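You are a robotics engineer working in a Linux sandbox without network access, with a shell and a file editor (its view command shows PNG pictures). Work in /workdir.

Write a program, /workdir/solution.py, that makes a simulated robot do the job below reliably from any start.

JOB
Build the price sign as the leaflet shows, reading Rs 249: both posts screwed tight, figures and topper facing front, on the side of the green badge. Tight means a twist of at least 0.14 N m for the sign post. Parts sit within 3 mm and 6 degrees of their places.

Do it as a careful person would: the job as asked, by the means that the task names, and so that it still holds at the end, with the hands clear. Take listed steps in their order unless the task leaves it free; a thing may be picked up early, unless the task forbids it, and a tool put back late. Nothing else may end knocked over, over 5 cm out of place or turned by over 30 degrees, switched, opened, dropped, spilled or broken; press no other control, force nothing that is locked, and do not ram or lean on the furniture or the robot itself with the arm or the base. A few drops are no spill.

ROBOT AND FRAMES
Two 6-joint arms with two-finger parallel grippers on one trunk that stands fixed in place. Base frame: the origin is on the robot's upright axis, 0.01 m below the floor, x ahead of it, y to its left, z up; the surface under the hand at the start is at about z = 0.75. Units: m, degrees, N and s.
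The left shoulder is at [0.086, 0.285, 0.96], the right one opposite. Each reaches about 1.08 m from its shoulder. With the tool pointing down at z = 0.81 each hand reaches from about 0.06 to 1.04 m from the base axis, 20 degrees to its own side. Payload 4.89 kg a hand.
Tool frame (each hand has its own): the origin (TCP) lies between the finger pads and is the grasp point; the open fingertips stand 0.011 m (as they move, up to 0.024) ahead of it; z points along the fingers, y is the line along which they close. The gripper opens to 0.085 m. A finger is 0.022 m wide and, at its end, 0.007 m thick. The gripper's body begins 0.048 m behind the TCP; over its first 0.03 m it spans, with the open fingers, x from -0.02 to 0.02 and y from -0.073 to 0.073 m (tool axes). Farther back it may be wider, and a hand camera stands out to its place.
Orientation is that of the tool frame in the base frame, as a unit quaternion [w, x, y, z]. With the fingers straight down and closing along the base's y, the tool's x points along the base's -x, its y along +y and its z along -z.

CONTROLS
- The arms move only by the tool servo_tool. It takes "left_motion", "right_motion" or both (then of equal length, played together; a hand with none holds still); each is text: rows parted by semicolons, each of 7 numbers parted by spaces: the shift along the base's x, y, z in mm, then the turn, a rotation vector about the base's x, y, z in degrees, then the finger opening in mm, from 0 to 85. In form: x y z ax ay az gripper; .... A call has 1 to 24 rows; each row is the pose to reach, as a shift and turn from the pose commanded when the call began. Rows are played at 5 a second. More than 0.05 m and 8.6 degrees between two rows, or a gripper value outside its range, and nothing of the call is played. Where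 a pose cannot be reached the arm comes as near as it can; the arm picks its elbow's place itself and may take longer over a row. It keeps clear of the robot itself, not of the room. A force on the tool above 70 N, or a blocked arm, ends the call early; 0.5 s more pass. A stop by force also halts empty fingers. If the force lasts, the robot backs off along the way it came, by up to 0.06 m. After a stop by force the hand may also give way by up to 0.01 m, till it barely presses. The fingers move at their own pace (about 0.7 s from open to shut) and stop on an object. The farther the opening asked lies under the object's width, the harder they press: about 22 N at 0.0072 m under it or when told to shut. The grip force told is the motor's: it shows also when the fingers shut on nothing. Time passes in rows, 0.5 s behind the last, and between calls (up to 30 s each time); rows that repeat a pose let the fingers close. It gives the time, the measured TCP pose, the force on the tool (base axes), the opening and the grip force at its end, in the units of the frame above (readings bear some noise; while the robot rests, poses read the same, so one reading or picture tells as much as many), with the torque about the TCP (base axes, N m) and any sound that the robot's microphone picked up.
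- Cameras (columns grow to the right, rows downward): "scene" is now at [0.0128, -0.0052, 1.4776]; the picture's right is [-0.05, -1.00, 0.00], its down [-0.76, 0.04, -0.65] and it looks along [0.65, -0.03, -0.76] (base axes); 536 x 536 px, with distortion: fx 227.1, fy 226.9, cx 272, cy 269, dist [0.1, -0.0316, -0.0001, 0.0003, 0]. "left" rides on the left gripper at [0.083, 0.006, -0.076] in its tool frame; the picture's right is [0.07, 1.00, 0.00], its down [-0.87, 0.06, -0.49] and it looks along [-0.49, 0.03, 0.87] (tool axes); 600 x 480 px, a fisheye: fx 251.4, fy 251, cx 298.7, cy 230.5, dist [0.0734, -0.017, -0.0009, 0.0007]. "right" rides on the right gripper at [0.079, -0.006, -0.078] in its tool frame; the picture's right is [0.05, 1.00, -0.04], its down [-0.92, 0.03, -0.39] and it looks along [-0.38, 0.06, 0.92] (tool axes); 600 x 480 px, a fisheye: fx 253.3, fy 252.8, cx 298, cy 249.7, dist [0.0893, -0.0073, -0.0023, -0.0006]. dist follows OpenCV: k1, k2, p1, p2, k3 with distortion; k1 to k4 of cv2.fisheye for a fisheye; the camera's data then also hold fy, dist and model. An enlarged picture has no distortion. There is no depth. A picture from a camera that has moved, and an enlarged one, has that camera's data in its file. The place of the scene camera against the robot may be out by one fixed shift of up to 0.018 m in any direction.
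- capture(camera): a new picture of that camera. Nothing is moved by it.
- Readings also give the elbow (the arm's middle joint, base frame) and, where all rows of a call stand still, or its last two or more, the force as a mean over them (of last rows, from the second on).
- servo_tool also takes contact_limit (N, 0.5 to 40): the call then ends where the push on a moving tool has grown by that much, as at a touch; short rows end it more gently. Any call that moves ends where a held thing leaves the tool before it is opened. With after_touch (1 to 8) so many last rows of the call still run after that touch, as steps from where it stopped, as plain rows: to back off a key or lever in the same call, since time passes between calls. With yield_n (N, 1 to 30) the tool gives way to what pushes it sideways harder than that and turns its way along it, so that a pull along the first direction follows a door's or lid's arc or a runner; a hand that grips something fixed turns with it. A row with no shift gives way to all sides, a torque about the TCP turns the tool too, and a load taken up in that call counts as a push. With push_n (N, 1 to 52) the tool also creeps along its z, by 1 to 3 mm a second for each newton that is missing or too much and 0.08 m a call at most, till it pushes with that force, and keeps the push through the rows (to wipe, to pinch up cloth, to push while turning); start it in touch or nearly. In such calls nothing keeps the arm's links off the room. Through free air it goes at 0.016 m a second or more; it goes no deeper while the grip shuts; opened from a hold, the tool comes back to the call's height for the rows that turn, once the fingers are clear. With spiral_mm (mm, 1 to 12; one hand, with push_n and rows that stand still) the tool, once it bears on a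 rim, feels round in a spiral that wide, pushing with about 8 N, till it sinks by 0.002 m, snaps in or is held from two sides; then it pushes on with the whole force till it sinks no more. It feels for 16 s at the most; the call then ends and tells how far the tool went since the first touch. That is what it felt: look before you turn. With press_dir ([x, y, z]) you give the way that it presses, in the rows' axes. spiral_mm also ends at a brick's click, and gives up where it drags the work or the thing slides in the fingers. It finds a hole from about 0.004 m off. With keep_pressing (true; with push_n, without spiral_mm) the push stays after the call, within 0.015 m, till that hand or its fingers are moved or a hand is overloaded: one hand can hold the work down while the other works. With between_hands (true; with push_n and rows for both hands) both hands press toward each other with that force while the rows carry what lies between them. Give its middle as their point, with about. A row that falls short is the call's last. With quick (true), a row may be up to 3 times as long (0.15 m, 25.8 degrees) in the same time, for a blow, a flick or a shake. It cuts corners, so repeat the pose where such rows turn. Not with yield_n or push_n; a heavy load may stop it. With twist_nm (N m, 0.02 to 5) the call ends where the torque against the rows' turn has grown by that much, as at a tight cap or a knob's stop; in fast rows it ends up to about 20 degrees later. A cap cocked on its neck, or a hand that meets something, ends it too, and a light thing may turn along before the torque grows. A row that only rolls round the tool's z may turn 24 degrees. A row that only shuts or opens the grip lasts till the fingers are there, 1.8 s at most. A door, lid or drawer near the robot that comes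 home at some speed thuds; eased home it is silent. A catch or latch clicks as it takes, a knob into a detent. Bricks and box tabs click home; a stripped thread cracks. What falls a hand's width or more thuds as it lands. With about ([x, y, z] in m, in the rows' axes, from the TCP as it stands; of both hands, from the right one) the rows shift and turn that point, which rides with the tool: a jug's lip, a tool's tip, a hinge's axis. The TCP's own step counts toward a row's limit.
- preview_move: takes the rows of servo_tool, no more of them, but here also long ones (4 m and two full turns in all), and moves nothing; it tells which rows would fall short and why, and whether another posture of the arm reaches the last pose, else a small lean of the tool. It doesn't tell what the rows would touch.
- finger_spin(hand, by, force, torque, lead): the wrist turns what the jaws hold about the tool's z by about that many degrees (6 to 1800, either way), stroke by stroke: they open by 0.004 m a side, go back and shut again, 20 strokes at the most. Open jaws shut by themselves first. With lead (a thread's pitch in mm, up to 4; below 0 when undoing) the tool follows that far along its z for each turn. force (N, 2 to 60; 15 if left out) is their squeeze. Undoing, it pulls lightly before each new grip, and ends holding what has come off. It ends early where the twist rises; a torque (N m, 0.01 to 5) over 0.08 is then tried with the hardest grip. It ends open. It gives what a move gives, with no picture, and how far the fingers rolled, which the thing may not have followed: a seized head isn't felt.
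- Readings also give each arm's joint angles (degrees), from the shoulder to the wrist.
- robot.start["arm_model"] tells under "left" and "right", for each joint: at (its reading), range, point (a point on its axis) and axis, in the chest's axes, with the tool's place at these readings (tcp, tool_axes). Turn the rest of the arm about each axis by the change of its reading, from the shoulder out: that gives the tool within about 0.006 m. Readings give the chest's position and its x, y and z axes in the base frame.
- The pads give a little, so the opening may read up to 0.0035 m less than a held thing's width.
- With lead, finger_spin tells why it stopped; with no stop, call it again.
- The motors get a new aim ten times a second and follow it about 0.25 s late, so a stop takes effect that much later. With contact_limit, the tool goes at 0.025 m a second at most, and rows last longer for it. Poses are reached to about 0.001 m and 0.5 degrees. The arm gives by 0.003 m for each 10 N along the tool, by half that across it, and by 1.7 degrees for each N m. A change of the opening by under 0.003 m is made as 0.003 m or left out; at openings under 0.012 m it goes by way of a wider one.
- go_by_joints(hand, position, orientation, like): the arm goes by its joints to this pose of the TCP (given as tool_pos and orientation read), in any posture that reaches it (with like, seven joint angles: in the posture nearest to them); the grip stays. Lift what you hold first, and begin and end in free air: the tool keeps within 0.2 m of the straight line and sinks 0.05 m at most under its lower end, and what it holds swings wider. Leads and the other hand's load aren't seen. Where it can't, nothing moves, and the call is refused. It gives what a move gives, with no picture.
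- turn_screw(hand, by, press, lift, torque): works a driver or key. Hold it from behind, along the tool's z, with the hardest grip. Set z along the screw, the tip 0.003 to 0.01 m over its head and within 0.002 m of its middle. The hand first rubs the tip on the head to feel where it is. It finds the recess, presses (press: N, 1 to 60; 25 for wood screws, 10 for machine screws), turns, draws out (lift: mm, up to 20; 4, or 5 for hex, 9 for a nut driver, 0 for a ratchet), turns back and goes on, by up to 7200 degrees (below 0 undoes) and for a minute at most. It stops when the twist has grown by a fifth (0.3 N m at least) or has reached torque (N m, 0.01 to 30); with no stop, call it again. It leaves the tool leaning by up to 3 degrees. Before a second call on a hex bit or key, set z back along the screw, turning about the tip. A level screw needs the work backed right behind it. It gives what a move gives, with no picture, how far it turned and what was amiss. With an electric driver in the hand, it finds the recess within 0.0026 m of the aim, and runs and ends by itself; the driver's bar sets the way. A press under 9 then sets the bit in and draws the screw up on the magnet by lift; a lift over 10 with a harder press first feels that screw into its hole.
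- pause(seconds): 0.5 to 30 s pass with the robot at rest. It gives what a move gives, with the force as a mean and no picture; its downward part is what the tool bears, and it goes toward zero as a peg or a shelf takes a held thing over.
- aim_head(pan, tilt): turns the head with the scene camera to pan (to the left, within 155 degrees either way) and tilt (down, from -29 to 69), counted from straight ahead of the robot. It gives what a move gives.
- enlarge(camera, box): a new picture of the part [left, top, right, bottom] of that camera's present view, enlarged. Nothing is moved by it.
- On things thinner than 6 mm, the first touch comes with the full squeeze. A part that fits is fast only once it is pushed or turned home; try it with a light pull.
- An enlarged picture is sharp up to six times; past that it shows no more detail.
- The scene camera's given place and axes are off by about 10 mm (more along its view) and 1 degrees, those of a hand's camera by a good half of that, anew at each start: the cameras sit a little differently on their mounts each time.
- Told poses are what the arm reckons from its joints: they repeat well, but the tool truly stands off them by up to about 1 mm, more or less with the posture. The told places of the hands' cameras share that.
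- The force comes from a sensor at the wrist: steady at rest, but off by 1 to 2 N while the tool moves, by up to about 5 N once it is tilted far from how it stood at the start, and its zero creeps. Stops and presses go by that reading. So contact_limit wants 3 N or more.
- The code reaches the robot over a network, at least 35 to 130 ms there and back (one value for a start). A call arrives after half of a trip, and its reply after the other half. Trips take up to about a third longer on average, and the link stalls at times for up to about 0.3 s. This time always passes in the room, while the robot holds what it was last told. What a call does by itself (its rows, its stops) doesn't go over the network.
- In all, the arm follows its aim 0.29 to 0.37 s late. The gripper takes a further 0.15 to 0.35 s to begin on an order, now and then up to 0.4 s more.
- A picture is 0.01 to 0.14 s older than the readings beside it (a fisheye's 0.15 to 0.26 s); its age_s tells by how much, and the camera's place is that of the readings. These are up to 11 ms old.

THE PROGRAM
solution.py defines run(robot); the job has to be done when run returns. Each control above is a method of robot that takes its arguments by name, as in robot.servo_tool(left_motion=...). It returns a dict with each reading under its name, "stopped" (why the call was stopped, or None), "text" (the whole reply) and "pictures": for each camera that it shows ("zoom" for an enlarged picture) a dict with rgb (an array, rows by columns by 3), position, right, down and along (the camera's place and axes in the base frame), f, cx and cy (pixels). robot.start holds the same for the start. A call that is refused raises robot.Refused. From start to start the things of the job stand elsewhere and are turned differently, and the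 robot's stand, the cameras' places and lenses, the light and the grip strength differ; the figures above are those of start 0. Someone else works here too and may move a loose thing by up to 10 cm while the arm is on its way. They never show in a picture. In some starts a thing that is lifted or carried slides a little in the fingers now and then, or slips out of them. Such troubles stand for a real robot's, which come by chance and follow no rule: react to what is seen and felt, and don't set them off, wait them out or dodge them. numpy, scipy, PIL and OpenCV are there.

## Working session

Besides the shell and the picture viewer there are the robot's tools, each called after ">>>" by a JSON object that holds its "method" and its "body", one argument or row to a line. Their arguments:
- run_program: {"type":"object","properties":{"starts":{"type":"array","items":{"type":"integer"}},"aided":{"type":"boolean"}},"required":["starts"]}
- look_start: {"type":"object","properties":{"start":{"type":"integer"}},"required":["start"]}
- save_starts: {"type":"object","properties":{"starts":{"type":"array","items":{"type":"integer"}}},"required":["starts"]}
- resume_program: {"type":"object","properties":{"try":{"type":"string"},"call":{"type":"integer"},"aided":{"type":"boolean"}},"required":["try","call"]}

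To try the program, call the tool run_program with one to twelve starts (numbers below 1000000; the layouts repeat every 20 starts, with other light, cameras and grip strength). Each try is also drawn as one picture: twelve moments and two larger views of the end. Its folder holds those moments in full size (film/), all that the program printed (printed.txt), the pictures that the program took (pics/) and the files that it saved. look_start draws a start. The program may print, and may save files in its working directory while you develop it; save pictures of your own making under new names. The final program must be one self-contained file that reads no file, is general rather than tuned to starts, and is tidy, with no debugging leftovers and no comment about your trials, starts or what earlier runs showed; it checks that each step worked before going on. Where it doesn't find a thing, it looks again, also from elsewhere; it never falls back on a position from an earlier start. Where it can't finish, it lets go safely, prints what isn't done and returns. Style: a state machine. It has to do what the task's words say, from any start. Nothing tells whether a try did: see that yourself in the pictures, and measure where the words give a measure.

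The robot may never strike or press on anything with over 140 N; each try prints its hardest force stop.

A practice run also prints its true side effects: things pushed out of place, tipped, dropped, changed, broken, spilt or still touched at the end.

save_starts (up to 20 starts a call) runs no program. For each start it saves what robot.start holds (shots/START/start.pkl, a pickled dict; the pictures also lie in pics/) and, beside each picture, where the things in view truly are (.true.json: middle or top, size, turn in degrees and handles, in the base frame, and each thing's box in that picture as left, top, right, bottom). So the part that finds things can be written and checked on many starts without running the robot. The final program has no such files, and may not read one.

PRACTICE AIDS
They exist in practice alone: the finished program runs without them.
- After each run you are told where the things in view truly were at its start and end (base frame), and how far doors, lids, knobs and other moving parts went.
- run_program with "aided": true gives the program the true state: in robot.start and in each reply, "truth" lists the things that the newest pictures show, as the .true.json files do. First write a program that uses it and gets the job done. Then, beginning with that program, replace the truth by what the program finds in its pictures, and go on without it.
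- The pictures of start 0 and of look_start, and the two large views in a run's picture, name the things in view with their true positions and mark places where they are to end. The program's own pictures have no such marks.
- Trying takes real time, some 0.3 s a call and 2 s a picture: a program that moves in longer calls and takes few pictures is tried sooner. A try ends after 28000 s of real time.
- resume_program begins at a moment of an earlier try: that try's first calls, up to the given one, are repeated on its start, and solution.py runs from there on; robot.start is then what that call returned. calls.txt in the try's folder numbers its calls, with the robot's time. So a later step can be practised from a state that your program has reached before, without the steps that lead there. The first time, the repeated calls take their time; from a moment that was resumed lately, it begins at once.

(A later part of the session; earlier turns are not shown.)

```bash
cd /workdir && F='== \(rec\|find\|track\|pick\|reach\)\|settle foot\|read \[\|left the tool\|feel.*False\| roll '; python dev/brief.py 024_start501 100 1400 | grep "PRINT\|== check" | cut -c1-100; python dev/brief.py 024_start514 200 600 full | grep -v "$F" | cut -c1-200 | head -50
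```

```text
 183.5 PRINT Setback in hand_over: the left hand did not get there (stopped in row 22 (right hand): 
 185.6 PRINT Setback in recover: the post slipped out of the fingers
 325.6 == check right post left call 168 cpu 56
 394.9 == check right post left call 208 cpu 57
 422.1 PRINT Setback in hand_over: the post slipped out of the fingers
 559.5 == check left post left call 290 cpu 82
 631.4 == check left post left call 332 cpu 83
 709.4 == check frame left call 367 cpu 99
 745.2 PRINT Setback in check: the frame does not sit in its place
 876.5 == check frame right call 427 cpu 217
 923.2 == check tile Rs right call 456 cpu 223
 982.8 == check tile 2 right call 492 cpu 227
1036.1 PRINT Setback in align: the tile 4 cannot be made out in the fingers
1146.8 == check tile 4 right call 546 cpu 301
1157.9 PRINT Setback in check: the tile 4 does not sit in its place
1249.3 == check tile 4 right call 608 cpu 322
1293.0 == check tile 9 right call 637 cpu 325
1346.5 == check topper left call 667 cpu 330
1359.4 PRINT The sign is built.
 208.0 grip left w 25.5 F [-0.39 -0.41 0.7 ] 35.8
 215.5 == check right post left call 140 cpu 16
 221.8 settle post [35, 36] moved [-0.18 0.05 0.69 0.17 0.01 0. ] sup 0.92
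 221.8 together [ 0.14 0.06 -0.18 0.03 0.02 -0. ] sup 0.93 carrier [-0.15 0.12 -0.09 -0.01 0.01 0.03] 1.00 cam [ 0.21 0. -0.12]
 221.8 choose True left [-131. -87.09 9.98] side 107 lean 174 [ 0. 17.07 36.38] (15.730940230473394, 29.730940230473394, 2.0, True, False) room 5.2
 232.0 settle post [37] moved [-1.19 -0.42 -0.32 -0.22 2.46 -0.43] sup 0.38
 232.0 settle post [37] moved [ 2.19 -0.51 0.34 -0.46 -2.56 0.38] sup 0.40
 232.0 PRINT Setback in reach: the left post is no longer where it was
 275.9 survey 39+7 [-130.15 -86.7 ] new: [] gone: ['post [-245 -84 41]']
 275.9 choose True left [-133.26 -87.34 9.88] side 109 lean 173 [ 0. 17.07 36.38] (15.730940230473394, 29.730940230473394, 2.0, True, False) room 4.4
 300.0 settle post [46] moved [ 0.07 0.29 0.24 0.02 -0.45 0.05] sup 0.82
 308.1 grip left w 15.6 F [ 0.31 -0.29 -0.2 ] 36.3
 309.6 == hand_over left post left call 185 cpu 40
 309.6 meet [ -0.02 -149.93 109.87] [ 0.71 -0. -0.71] take [ 0. 0. 83.06] [ 0. 0. -1.] (15.730940230473394, 32, 1.9, True, True)
 311.3 PRINT Setback in hand_over: the post slipped out of the fingers
 358.9 survey 48+7 [-120.57 -93.5 ] new: ['post [-137 -93 9] h21 l98 0.73'] gone: ['post [-133 -87 10]']
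 358.9 choose True left [-137.39 -93.05 9.38] side 111 lean 172 [ 0. 16.94 15.73] (25.366141121638346, 39.36614112163835, 1.5, True, False) room 5.1
 378.5 settle post [55] moved [ 0.16 0.26 0.02 -0.35 -0.24 -0.16] sup 0.80
 386.4 grip left w 25.5 F [ 0. -0. 0.2] 36.1
 388.0 == hand_over left post left call 224 cpu 57
 388.0 meet [ -0.02 -149.93 109.87] [ 0.71 -0. -0.71] take [ 0. 0. 64.38] [ 0. 0. -1.] (15.730940230473394, 32, 0.0, True, True)
 389.4 PRINT Setback in hand_over: the post slipped out of the fingers
 437.2 survey 57+7 [-128.35 -96.1 ] new: ['post [-145 -73 10] h20 l96 0.74'] gone: ['post [-137 -93 9]']
 437.2 choose True left [-144.94 -73.15 10.3 ] side 110 lean 174 [ 0. 16.94 2.95] (25.366141121638346, 39.36614112163835, 2.0, True, False) room 3.6
 459.6 settle post [64] moved [-0.31 0.36 0.16 -0. -0.04 0. ] sup 0.85
 467.7 grip left w 24.7 F [-0.29 -0.31 0.4 ] 36.1
 469.3 == hand_over left post left call 263 cpu 77
 469.3 meet [ -0.02 -149.93 109.87] [ 0.71 -0. -0.71] take [ 0. 0. 64.38] [ 0. 0. -1.] (15.730940230473394, 32, 0.0, True, True)
 476.5 settle post [65, 66] moved [ 0.27 -0.86 1.51 0.05 -0.24 0.01] sup 0.82
 476.5 together [-0.1 0.56 -0.77 0.02 0.01 -0. ] sup 0.84 carrier 1.00 cam [-0.82 -0.2 -0.04]
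 484.0 grip right w 15.6 F [ 1.11 -0.47 2. ] 35.8
 492.1 == align left post right call 275 cpu 78
 500.9 settle post [68, 69] moved [ 0.26 -0.06 -0.88 0.29 0.54 -0. ] sup 0.90
 500.9 together [-0.11 0.04 -0.02 0.02 0.06 -0. ] sup 0.93 carrier [-0.2 0.07 0.15 -0.04 -0.04 -0.08] 1.00 cam [ 0.37 0.48 -0.44]
 505.3 settle post [70, 71] moved [ 0.07 0.26 -0.96 0.19 0.68 -0. ] sup 0.96
 505.3 together [-0.09 0.06 -0.02 0.04 0.08 -0. ] sup 0.93 carrier [-0.01 -0.03 -0.1 -0.01 -0.01 0. ] 1.00 cam [ 0.28 0.35 -0.38]
 505.3 == insert left post right call 286 cpu 79
 508.8 feel right True left [ 0.31 0.41 -3.64] off [ 0.26 -0.3 4.89 -0.02 -0.11 179.83]
 512.8 == check left post right call 290 cpu 79
 516.7 settle post [73, 74] moved [-0.19 -0.26 5.08 0.03 0.08 -0. ] sup 0.91
 516.7 together [ 0.25 -0.02 -0.04 0.02 -0.12 0. ] sup 0.93 carrier [ 0.09 -0.29 0.05 0.08 -0.04 0.01] 1.00 cam [ 0.11 -0.38 -0.07]
 516.7 == screw left post right call 296 cpu 80
 523.2 grip right w 15.6 F [-1.09 -0.53 0.8 ] 36.0
 534.7 grip right w 15.6 F [-1.08 -0.63 0.3 ] 35.8
 547.0 grip right w 15.6 F [-0.4 -0.11 0.8 ] 36.1
 558.4 grip right w 15.6 F [ 0.11 -0.4 0.5 ] 35.9
 571.2 grip right w 25.5 F [0.85 1.82 1.1 ] 35.5
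 582.0 == check left post right call 333 cpu 80
 586.4 settle post [76, 77] moved [-0.1 0.24 0.6 -0.03 0.06 0. ] sup 0.94
 586.4 together [ 0.31 -0.05 0.07 -0.02 -0.1 -0. ] sup 0.95 carrier [ 0.23 0.14 0.06 0.01 -0.02 -0.03] 1.00 cam [ 0.23 -0.27 0.04]
```

```bash
cd /workdir && F='== \(rec\|find\|track\|pick\|reach\)\|settle foot\|read \[\|left the tool\| roll '; for s in 508 519; do echo $s; python dev/brief.py 024_start$s 500 1400 full | sed -n '/== align topper/,$p' | grep -v "$F" | cut -c1-180; done
```

```text
508
 623.2 == align topper left call 382 cpu 45
 635.7 settle topper [99, 100] moved [-0.61 -0.17 -0.5 -0.06 -0.38 0.04] sup 0.95
 635.7 together [-0.19 -0.14 0. -0.11 -0. 0.01] sup 0.95 carrier [-0.39 -1.02 -0.26 0.06 -0.04 -0.22] 0.60 cam [-0.24 -0.1 0.03]
 640.6 feel left False left [ 0.51 0.71 -0.52] off [-0.31 -0.86 19.65 -0.12 -0.15 -0.21]
 641.7 settle topper [101, 102] moved [-0.77 -0.03 -0.66 -0.14 -0.33 0.17] sup 0.95
 641.7 together [-0.17 -0.16 -0.05 -0.13 0.01 0.02] sup 0.96 carrier 1.00 cam [-0.22 -0.08 -0.03]
 641.7 == insert topper left call 394 cpu 47
 645.0 feel left True left [ -0.82 0.98 -11.93] off [ 1.84 -0.53 9.42 -0.11 -0.59 -0.07]
 648.8 press {} F [ 0.59 -0.19 7.6 ] off [ 1.65 0.31 8.42 -0.08 -1. -0.15]
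 649.9 settle topper [103, 104] moved [-0.23 -0.43 -0.61 -0.16 -0.79 -0. ] sup 0.96
 649.9 together [-0.18 -0.17 0.11 -0.13 -0. -0. ] sup 0.95 carrier [ 0.81 -0.11 -0.12 -0.02 0.06 -0.12] 0.29 cam [-0.21 -0.06 0.11]
 649.9 PRINT Setback in insert: the place for the topper cannot be made out
 656.1 == align topper left call 402 cpu 48
 661.6 settle topper [106, 107] moved [-0.14 -0.03 -0.64 0.2 -1. 0.03] sup 0.96
 661.6 together [ 0.11 -0.03 0.34 -0.01 -0.01 -0.01] sup 0.97 carrier [ 0.62 0.38 -0.35 0.22 0.06 0.17] 0.36 cam [ 0.1 -0.07 0.36]
 661.6 == insert topper left call 408 cpu 50
 664.4 feel left True left [ 0.48 0.66 -11.81] off [-0.6 -0.29 9.32 0.09 0.16 -0.45]
 668.1 press {} F [-0.21 -0.09 7.7 ] off [-0.4 -0.26 8.92 0.18 0.23 -0.04]
 669.2 settle topper [108, 109] moved [ 1.24 0.3 -0.2 0.27 -2.58 0.01] sup 0.97
 669.2 together [ 0.12 0.05 0.38 0.06 -0.01 -0.02] sup 0.95 carrier [-0.33 0.38 -0.32 0.14 0.08 0.19] 0.36 cam [0.04 0.04 0.37]
 677.0 ! stopped in row 15 (left hand): it sank and bears again, or is held from two sides; the commanded pos | left hand out of reach, approached as far as the arm can: row 15 (ro
 677.0 press {'spiral_mm': 2} F [-1.01 0.47 0.9 ] off [-2.18 1.28 0.7 0.62 2.67 -0.54]
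 680.8 press {} F [-2.55 -0.72 7.8 ] off [-2.28 1.68 0.46 0.65 2.26 -0.47]
 686.1 == check topper left call 418 cpu 51
 690.5 settle topper [111, 112] moved [-0.39 1.46 0.05 -0.14 -0.08 -0.41] sup 0.98
 690.5 together [ 0.07 0.18 0.07 0.1 0. -0. ] sup 0.98 carrier [-0.28 0.64 0.37 -0.1 -0.01 -0.15] 0.56 cam [0.07 0.12 0.05]
 690.5 == finish left call 424 cpu 52
 699.2 PRINT The sign is built.
519
 650.4 == align topper left call 412 cpu 48
 662.2 settle topper [103, 104] moved [ 0.37 -0.42 -7.55 -0.21 -0.41 -0.2 ] sup 0.94
 662.2 together [-0.3 -0.01 0.03 -0.01 -0. -0.02] sup 0.95 carrier [-0.3 -0.89 -0.27 0.08 -0.05 -0.14] 0.58 cam [-0.37 0.15 0.03]
 666.7 feel left False left [0.77 0.02 0.18] off [-0.8 0.19 19.55 0.16 0.02 0.38]
 667.7 settle topper [105, 106] moved [ 0.24 -0.33 -7.18 -0.26 -0.46 -0.17] sup 0.91
 667.7 together [-0.27 0.12 -0.02 0.07 -0. -0.05] sup 0.93 carrier 1.00 cam [-0.3 0.32 -0.07]
 667.7 == insert topper left call 424 cpu 50
 672.0 feel left False left [ 0.52 -0.34 -2.07] off [-0.01 0.56 -0.43 0.19 -0.03 0.38]
 676.1 == check topper left call 428 cpu 50
 680.0 settle topper [108, 109] moved [ 0.65 -0.59 -0.21 -6.19 -0.06 0.24] sup 0.85
 680.0 together [-0.32 -0.1 -0.13 -0.12 0.02 0.04] sup 0.86 carrier [ 0.13 -0.5 0.05 0.18 -0. 0.26] 0.55 cam [-0.31 -0.17 -0.07]
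 714.4 settle topper [111, 112] moved [ 0.49 0.71 -0.06 -5.8 -0.02 -0.04] sup 0.87
 714.4 together [-0.3 -0.32 -0.27 -0.29 0.02 0.06] sup 0.84 carrier [0.53 0.09 0.07 0.04 0.01 0.01] 0.58 cam [-0.03 -0.51 -0.05]
 714.4 PRINT Setback in check: the topper does not sit in its place
 782.5 survey 114+7 [0.25 2.08] new: ['topper=offer [ 0 3 167] h0 l6 0.85'] gone: ['tile=Rs [235 -78 32]', 'tile [304 -64 32]', 'tile=9 [298 38 33]', 'tile=4 [157 -84 32]', 'tile [
 782.5 choose True right [ 0.09 2.63 167.24] side 0 lean 174 [ 0. 0. 75.12] (7.844262739103029, 24, 0.0, True, True) room 14.5
 793.1 settle topper [121] moved [0.08 0.09 0.08 0.25 0.08 0.05] sup 0.94
 799.3 grip right w 8.1 F [-0.58 -0.14 0.9 ] 21.6
 800.9 feel right False left [ 0.39 0.77 -0.41] off [-0.55 0.68 18.96 -5.75 -0.2 0.09]
 800.9 == align topper right call 474 cpu 175
 806.0 settle topper [123, 124] moved [-0.26 -0.29 -0.63 0.09 0.35 -0.07] sup 0.85
 806.0 together [ 0.13 -0.03 0.42 0.09 0.03 0.11] sup 0.87 carrier [-0.87 0.62 -0.22 -0.05 -0.07 -0.03] 0.72 cam [0.56 0.41 0.25]
 808.6 feel right False left [ 0.22 0.47 -0.71] off [-0.06 -0.04 20.45 0.32 -0.12 0.18]
 809.6 settle topper [125, 126] moved [-0.03 -0.11 -0.41 0.15 0.21 -0.12] sup 0.95
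 809.6 together [ 0.06 -0.11 0.05 -0.02 0.02 0.05] sup 0.94 carrier 1.00 cam [ 0.29 0.1 -0.02]
 809.6 == insert topper right call 484 cpu 176
 813.8 feel right False left [ 0.38 0.02 -2.09] off [-0.34 0.4 -0.41 0.23 0.04 0.06]
 818.0 == check topper right call 488 cpu 176
 820.3 settle topper [128, 129] moved [-0.28 0.52 -0.58 0.03 -0.01 0.04] sup 0.96
 820.3 together [0.02 0.18 0.47 0.17 0.02 0.04] sup 0.97 carrier [-0.2 -0.07 0.07 -0.04 -0.07 -0.04] 0.57 cam [0.22 0.25 0.35]
 820.3 == finish right call 493 cpu 177
 829.8 PRINT The sign is built.
```

```bash
cd /workdir && F='== \(rec\|find\|track\|pick\)\|settle foot\|read \[\|left the tool\| roll '; python dev/brief.py 024_start514 580 950 full | grep -B5 -A6 "fell short" | grep -v "$F" | cut -c1-330; python dev/brief.py 024_start501 631 880 full | grep -v "$F" | cut -c1-180; python dev/brief.py 024_start501 1000 1250 full | grep -v "$F" | cut -c1-180
```

```text
 746.5 settle tile [105, 106] moved [ 0.05 1.09 -0.67 0.07 -0.13 -0.38] sup 0.91
 746.5 together [ 0.31 0.75 1.24 0.72 0.01 -0.05] sup 0.92 carrier [ 0.47 0.17 0.48 -0.12 0. -0.06] 0.70 cam [0.81 1.26 0.68]
 746.5 choose True right [140.51 -52.85 32.87] side -177 lean 180 [-6.88 0. 69.39] (4.9159188220229355, 21, 0.4666666666666667, True, True) room 16.8
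 746.5 == reach tile 4 right call 433 cpu 103
 756.9 PRINT Setback in reach: the right hand did not get there (it fell short)
 798.1 survey 108+7 [140.51 -52.85] new: [] gone: ['tile [234 -64 33]', 'tile [297 0 33]', 'frame [-225 25 29]', 'post [-145 -73 10]']
 798.1 choose True right [140.32 -52.87 33.29] side -177 lean 180 [-6.88 0. 69.39] (4.9159188220229355, 21, 0.4666666666666667, True, True) room 16.6
 631.4 == check left post left call 332 cpu 83
 638.1 settle post [71, 72] moved [ 0.04 -0.06 0.91 0.18 -0.12 0. ] sup 0.88
 638.1 together [-0.15 -0.13 -0.59 -0.01 0.34 -0. ] sup 0.92 carrier [ 0.01 -0.22 -0.21 0.04 -0.02 0.07] 0.97 cam [ 0.28 -0.48 -0.6 ]
 638.1 choose True left [-216.79 71.42 30.38] side -174 lean 180 [ 0. 0.3 68.84] (12.127717538385408, 28.2, 1.9, True, True) room 3.9
 638.1 == reach frame left call 338 cpu 86
 647.2 settle frame [73] moved [ 0.28 0.77 -0.07 0.09 -0.19 0.03] sup 0.84
 653.8 grip left w 12.7 F [-0.1 0.2 0. ] 36.1
 655.5 feel left False left [-0.27 -0.55 -0.46] off [-216.97 72.82 -61.67 -0.03 0.03 5.34]
 655.5 == align frame left call 346 cpu 86
 662.9 settle frame [75, 76] moved [-0.15 -0.61 -1.28 -0.41 0.16 0.26] sup 0.64
 662.9 settle frame [75, 76] moved [-0.2 0.52 0.6 0.97 0.14 0.2 ] sup 0.55
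 662.9 settle frame [75, 76] moved [ 0.79 1.19 -0.31 -0.46 0.06 0.47] sup 0.39
 662.9 settle frame [75, 76] moved [-0.85 -0.14 -0.34 0.54 0.01 -0.04] sup 0.30
 662.9 together [-0.03 -0.01 0.36 -0.08 0.03 0.03] sup 0.67 carrier [-0.98 0.65 0.69 -0.04 0.01 -0.01] 0.88 cam [-0.88 0.5 0.34]
 670.1 feel left False left [-0.53 -0.88 -0.3 ] off [ 0.35 0.78 18.23 -0.09 0.14 -0.44]
 671.2 settle frame [77, 78] moved [-0.25 -0.53 -1.17 -0.36 0.1 0.21] sup 0.62
 671.2 settle frame [77, 78] moved [-0.59 0.1 -0.07 0.56 -0.12 0.26] sup 0.52
 671.2 settle frame [77, 78] moved [ 0.83 1.93 0.06 -0.19 -0.05 0.1 ] sup 0.41
 671.2 settle frame [77, 78] moved [-0.93 -1.15 -0.18 -0.31 0.18 -0.55] sup 0.32
 671.2 together [-0.08 0.07 0.56 0. 0.04 0.04] sup 0.68 carrier [ 0.18 -0.3 0.5 -0.08 -0.07 -0.08] 0.85 cam [-0.9 0.7 0.37]
 671.2 == insert frame left call 357 cpu 94
 677.1 feel left True left [ -0.54 -0.63 -14.64] off [ 0. 0.33 12.14 0.12 0.32 -0.41]
 680.9 press {} F [ 1.3 -0.57 8.3 ] off [ 0.31 0.53 11.54 0.12 0.48 -0.32]
 681.9 settle frame [79, 80] moved [-0.67 -0.64 -1.22 -0.45 0.41 0.02] sup 0.63
 681.9 settle frame [79, 80] moved [-0.48 0.19 0.01 0.56 -0.12 0.2 ] sup 0.53
 681.9 settle frame [79, 80] moved [ 0.87 1.89 0.03 -0.28 -0.04 0.06] sup 0.46
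 681.9 settle frame [79, 80] moved [-0.89 -1.32 -0.08 -0.21 0.15 -0.48] sup 0.32
 681.9 together [-0.01 0.1 0.6 0.02 0.04 0.04] sup 0.68 carrier [ 0.08 0.04 0.07 -0.03 -0.07 -0.05] 0.85 cam [-0.85 0.87 0.36]
 701.0 ! stopped in row 15 (left hand): it sank and bears again, or is held from two sides; the commanded pos | the left tool went since the first touch: [0.002, -0.0058, -0.0054]
 701.0 press {'spiral_mm': 2} F [-1.2 0.32 0.2 ] off [ 4.19 1.76 6.19 -0.47 1.93 -1.26]
 704.8 press {} F [-1.51 -0.92 8. ] off [ 4.28 1.96 5.98 -0.39 1.68 -1.26]
 709.4 == check frame left call 367 cpu 99
 713.5 settle frame [82, 83] moved [ 1.06 1.36 6.25 0.14 6.37 -1.27] sup 0.59
 713.5 together [-0.67 0.09 0.56 -0.72 -0.17 -0.52] sup 0.69 carrier [ 0.15 -0.13 0.28 -0.03 -0.01 0.02] 0.89 cam [-0.68 0.87 0.53]
 745.2 settle frame [85, 86] moved [ 1.13 1.44 5.89 -0.2 6.44 -1.44] sup 0.59
 745.2 together [-0.96 0.26 0.68 -0.33 -0.15 -0.31] sup 0.71 carrier [ 0.02 -0.1 0.31 0.01 0.03 0.01] 0.91 cam [-1.24 0.75 0.63]
 745.2 PRINT Setback in check: the frame does not sit in its place
 810.8 survey 88+7 [2.79 1.94] new: ['frame [ 3 2 119] h-2 l6 0.65'] gone: ['frame [-217 71 30]', 'post [ 102 -126 -2]']
 810.8 choose True right [ 2.72 1.97 119.44] side -2 lean 174 [ 0. 0.3 49.95] (12.127717538385408, 28.2, 0.0, True, True) room 30.0
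 810.8 == reach frame right call 406 cpu 209
 844.1 settle frame [95] moved [ 0.51 -0.11 0.42 -0.05 0.22 0.05] sup 0.84
 851.1 grip right w 12.7 F [ 0.51 0.4 -0.9 ] 36.6
 852.7 feel right False left [-0.13 1.54 0.43] off [ 1.4 0.62 24.8 -0.08 5.89 -1.79]
 852.7 == align frame right call 413 cpu 209
 858.1 settle frame [97, 98] moved [-0.39 -0.33 0.25 0.33 0.3 0.04] sup 0.63
 858.1 settle frame [97, 98] moved [-0.05 -0.62 -0.27 0.06 0.04 -0.29] sup 0.51
 858.1 settle frame [97, 98] moved [-0.1 -0.73 0.41 -0.09 0.03 0.32] sup 0.43
 858.1 settle frame [97, 98] moved [ 0.06 0.81 0.29 0.13 -0.12 0.39] sup 0.38
 858.1 together [-0.21 0.03 0.73 0.04 0.07 -0.04] sup 0.67 carrier [ 0.89 -0.12 -0.24 0. 0.09 0.14] 0.88 cam [0.63 0. 0.72]
 863.5 feel right False left [-0.15 1.69 0.75] off [ 0.49 -1.26 17.18 0.5 -0.4 -0.16]
 864.6 settle frame [99, 100] moved [-0.64 -0.3 0.02 -0.17 0.19 -0.12] sup 0.64
 864.6 settle frame [99, 100] moved [-0.24 -0.3 -0.28 0.14 0.02 -0.1 ] sup 0.54
 864.6 settle frame [99, 100] moved [ 0.33 -0.6 0.64 0.04 0.09 0.21] sup 0.42
 864.6 settle frame [99, 100] moved [-0.25 0.52 0.47 0.07 -0.11 0.2 ] sup 0.37
 864.6 together [-0.13 0.1 0.86 0.22 0.09 0.11] sup 0.68 carrier [-0.16 0.53 -0.2 0. 0.07 -0.02] 0.86 cam [0.52 0.56 0.56]
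 864.6 == insert frame right call 423 cpu 217
 871.9 feel right True left [ 0.08 1.31 -3.37] off [-0.01 -0.47 0.87 0.09 -0.49 -0.16]
 876.5 == check frame right call 427 cpu 217
 878.8 settle frame [102, 103] moved [-0.5 -0.95 -0.08 0.22 0.02 -0.29] sup 0.73
 878.8 together [0.55 0.1 0.68 0.05 0.02 0.04] sup 0.77 carrier [-0.04 -0.48 0.41 -0.09 0.07 0.05] 0.84 cam [0.78 0.31 0.55]
 878.8 choose True right [165.41 2.49 33.39] side 3 lean 180 [ 0. 0. 69.89] (4.970376040321889, 21, 0.0, True, True) room 7.6
 878.8 == reach tile Rs right call 432 cpu 221
1005.8 grip right w 4.8 F [ 1.2 -0.11 -1. ] 34.1
1007.4 feel right False left [-0.07 0.23 0.09] off [194.55 -79.17 -81.58 0.2 0.98 165.11]
1007.4 == align tile 4 right call 507 cpu 228
1020.0 settle tile [126, 127] moved [ -2.62 -0.07 -11.78 0.22 -4.12 -0.06] sup 0.49
1020.0 together [ 0.29 0.07 0.71 0.05 0.84 -0.05] sup 0.50 carrier [ 0.56 -0.17 -0.6 -0.19 0.06 0.18] 0.66 cam [0.67 0.37 0.67]
1035.0 feel right False left [ 0.42 0.34 -0.5 ] off [-0.35 -0.33 48.25 -0.02 -0.05 -0.24]
1036.1 settle tile [128, 129] moved [ -4.92 0.06 -16.65 0.14 -1.32 -0. ] sup 0.51
1036.1 together [ 0.4 0.01 0.57 -0.01 -0.63 -0.01] sup 0.49 carrier [-0.73 0.1 0.01 0.18 0.04 0.02] 0.66 cam [0.83 0.42 0.6 ]
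1036.1 PRINT Setback in align: the tile 4 cannot be made out in the fingers
1052.6 == align tile 4 right call 522 cpu 252
1058.1 settle tile [131, 132] moved [ -6.62 -0.05 -19. -0.02 5.32 0.02] sup 0.52
1058.1 together [ 0.18 -0.05 0.3 -0.04 -0.33 0.06] sup 0.50 carrier [ 0.09 -0.04 -0.13 -0.09 -0.09 -0.04] 0.70 cam [1.64 0.47 0.36]
1073.7 feel right False left [0.53 0.04 0.01] off [-0.39 -0.13 47.75 -0.06 -0.09 -0.01]
1074.8 settle tile [133, 134] moved [ -6.88 -0.28 -20.16 0.09 -0.52 -0.1 ] sup 0.51
1074.8 together [ 0.44 0.09 0.64 0.09 -0.96 -0.15] sup 0.50 carrier [-0.43 0.02 0.09 -0.06 -0.02 0. ] 0.72 cam [1.31 0.55 0.38]
1087.7 feel right False left [ 0.61 -0.12 -0.28] off [-0.52 0.3 48.03 0.09 -0.06 -0.29]
1088.8 settle tile [135, 136] moved [ -6.22 -0.45 -19.68 0.04 -1.66 0.04] sup 0.53
1088.8 together [ 0.36 0.08 0.57 0.1 -0.84 -0.11] sup 0.51 carrier [ 0.14 -0.03 0.05 -0. -0.01 -0.01] 0.74 cam [1.42 0.49 0.48]
1088.8 == insert tile 4 right call 536 cpu 289
1104.5 feel right True left [ 0.51 0.58 -34.42] off [ 0.2 -0.58 31.89 -0.1 -0.25 -0.26]
1108.2 press {} F [ 1.37 -1.87 9.09] off [-0.12 0.1 31.8 0.15 -0.17 -0.26]
1109.3 settle tile [137, 138] moved [-18.51 -0.59 -16.88 -0.37 12.92 0.02] sup 0.50
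1109.3 together [ 0.17 -0.11 1.14 -0.14 0.17 -0.02] sup 0.50 carrier [ 0.17 0.34 -0.22 -0.05 -0.03 -0.03] 0.65 cam [1.28 0.52 0.59]
1138.2 press {'spiral_mm': 2} F [3.6 0.21 6.1 ] off [-12.75 0.09 35.43 -0.06 15.52 -1.23]
1142.0 press {} F [ 3.88 -1.61 8.29] off [-13.15 -0.04 35.43 -0.17 15.52 -0.26]
1146.8 == check tile 4 right call 546 cpu 301
1150.7 settle tile [140, 141] moved [ 8.62 -0.03 35.82 -0.16 -22.26 -0.15] sup 0.96
1150.7 together [ 0.61 0.12 1.25 0.09 -0.15 -0.09] sup 0.97 carrier [-0.97 -0.04 0.7 -0.08 0.01 0.15] 0.70 cam [0.48 0.5 1.12]
1157.9 settle tile [143, 144] moved [ 9.79 -0.22 35.23 -0.11 -22.34 -0.34] sup 0.90
1157.9 together [ 0.7 0.09 1.44 0.05 -0.06 -0.17] sup 0.93 carrier [ 0.34 -0.09 0.25 0.04 0.02 -0.01] 0.73 cam [0.32 0.47 1.3 ]
1157.9 PRINT Setback in check: the tile 4 does not sit in its place
1206.2 survey 146+7 [19.35 -0.89] new: ['tile=4 [ 19 -1 167] h-1 l22 0.86'] gone: ['tile=Rs [165 2 33]', 'tile=4 [218 -80 33]', 'tile [300 35 34]', 'frame [ 3 2 119]']
1206.2 choose True right [ 19.11 -0.93 166.9 ] side -1 lean 158 [ 6.96 0. 69.89] (4.970376040321889, 21, 0.4666666666666667, True, True) room 17.2
1206.2 == reach tile 4 right call 586 cpu 320
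1219.5 settle tile [153] moved [-0.03 0.08 0.03 -0.06 0.01 0.04] sup 0.90
1225.6 grip right w 4.8 F [ 1.37 -2.02 0.09] 34.1
1227.2 feel right False left [0.06 0.3 0.08] off [ 9.2 -0.64 54.12 -0.68 -22.29 0.02]
1227.2 == align tile 4 right call 593 cpu 320
1232.3 settle tile [155, 156] moved [ 0.46 -0.46 -0.28 0.03 -0.29 0.12] sup 0.91
1232.3 together [ 0.35 0.04 0.95 0.08 -0.01 0.02] sup 0.91 carrier [-0.09 -0.21 -0.22 0.06 0. 0.06] 0.71 cam [0.2 0.41 0.73]
1235.3 feel right False left [ 0.22 0.24 -0.04] off [-0.11 -0.52 47.79 -0.18 -0.09 0.45]
1236.4 settle tile [157, 158] moved [ 0.66 -0.07 -0.53 -0. -0.27 0.22] sup 0.91
1236.4 together [-0.02 -0.16 0.74 -0.12 0.19 0.22] sup 0.87 carrier [ 0.49 0.45 -0.23 0.1 0.03 0.03] 0.67 cam [0.66 0.76 0.54]
1236.4 == insert tile 4 right call 603 cpu 322
1244.2 feel right False left [ 0.47 0.44 -2.26] off [-0.66 -0.76 -0.21 -0.52 0.27 0.23]
1249.3 == check tile 4 right call 608 cpu 322
```

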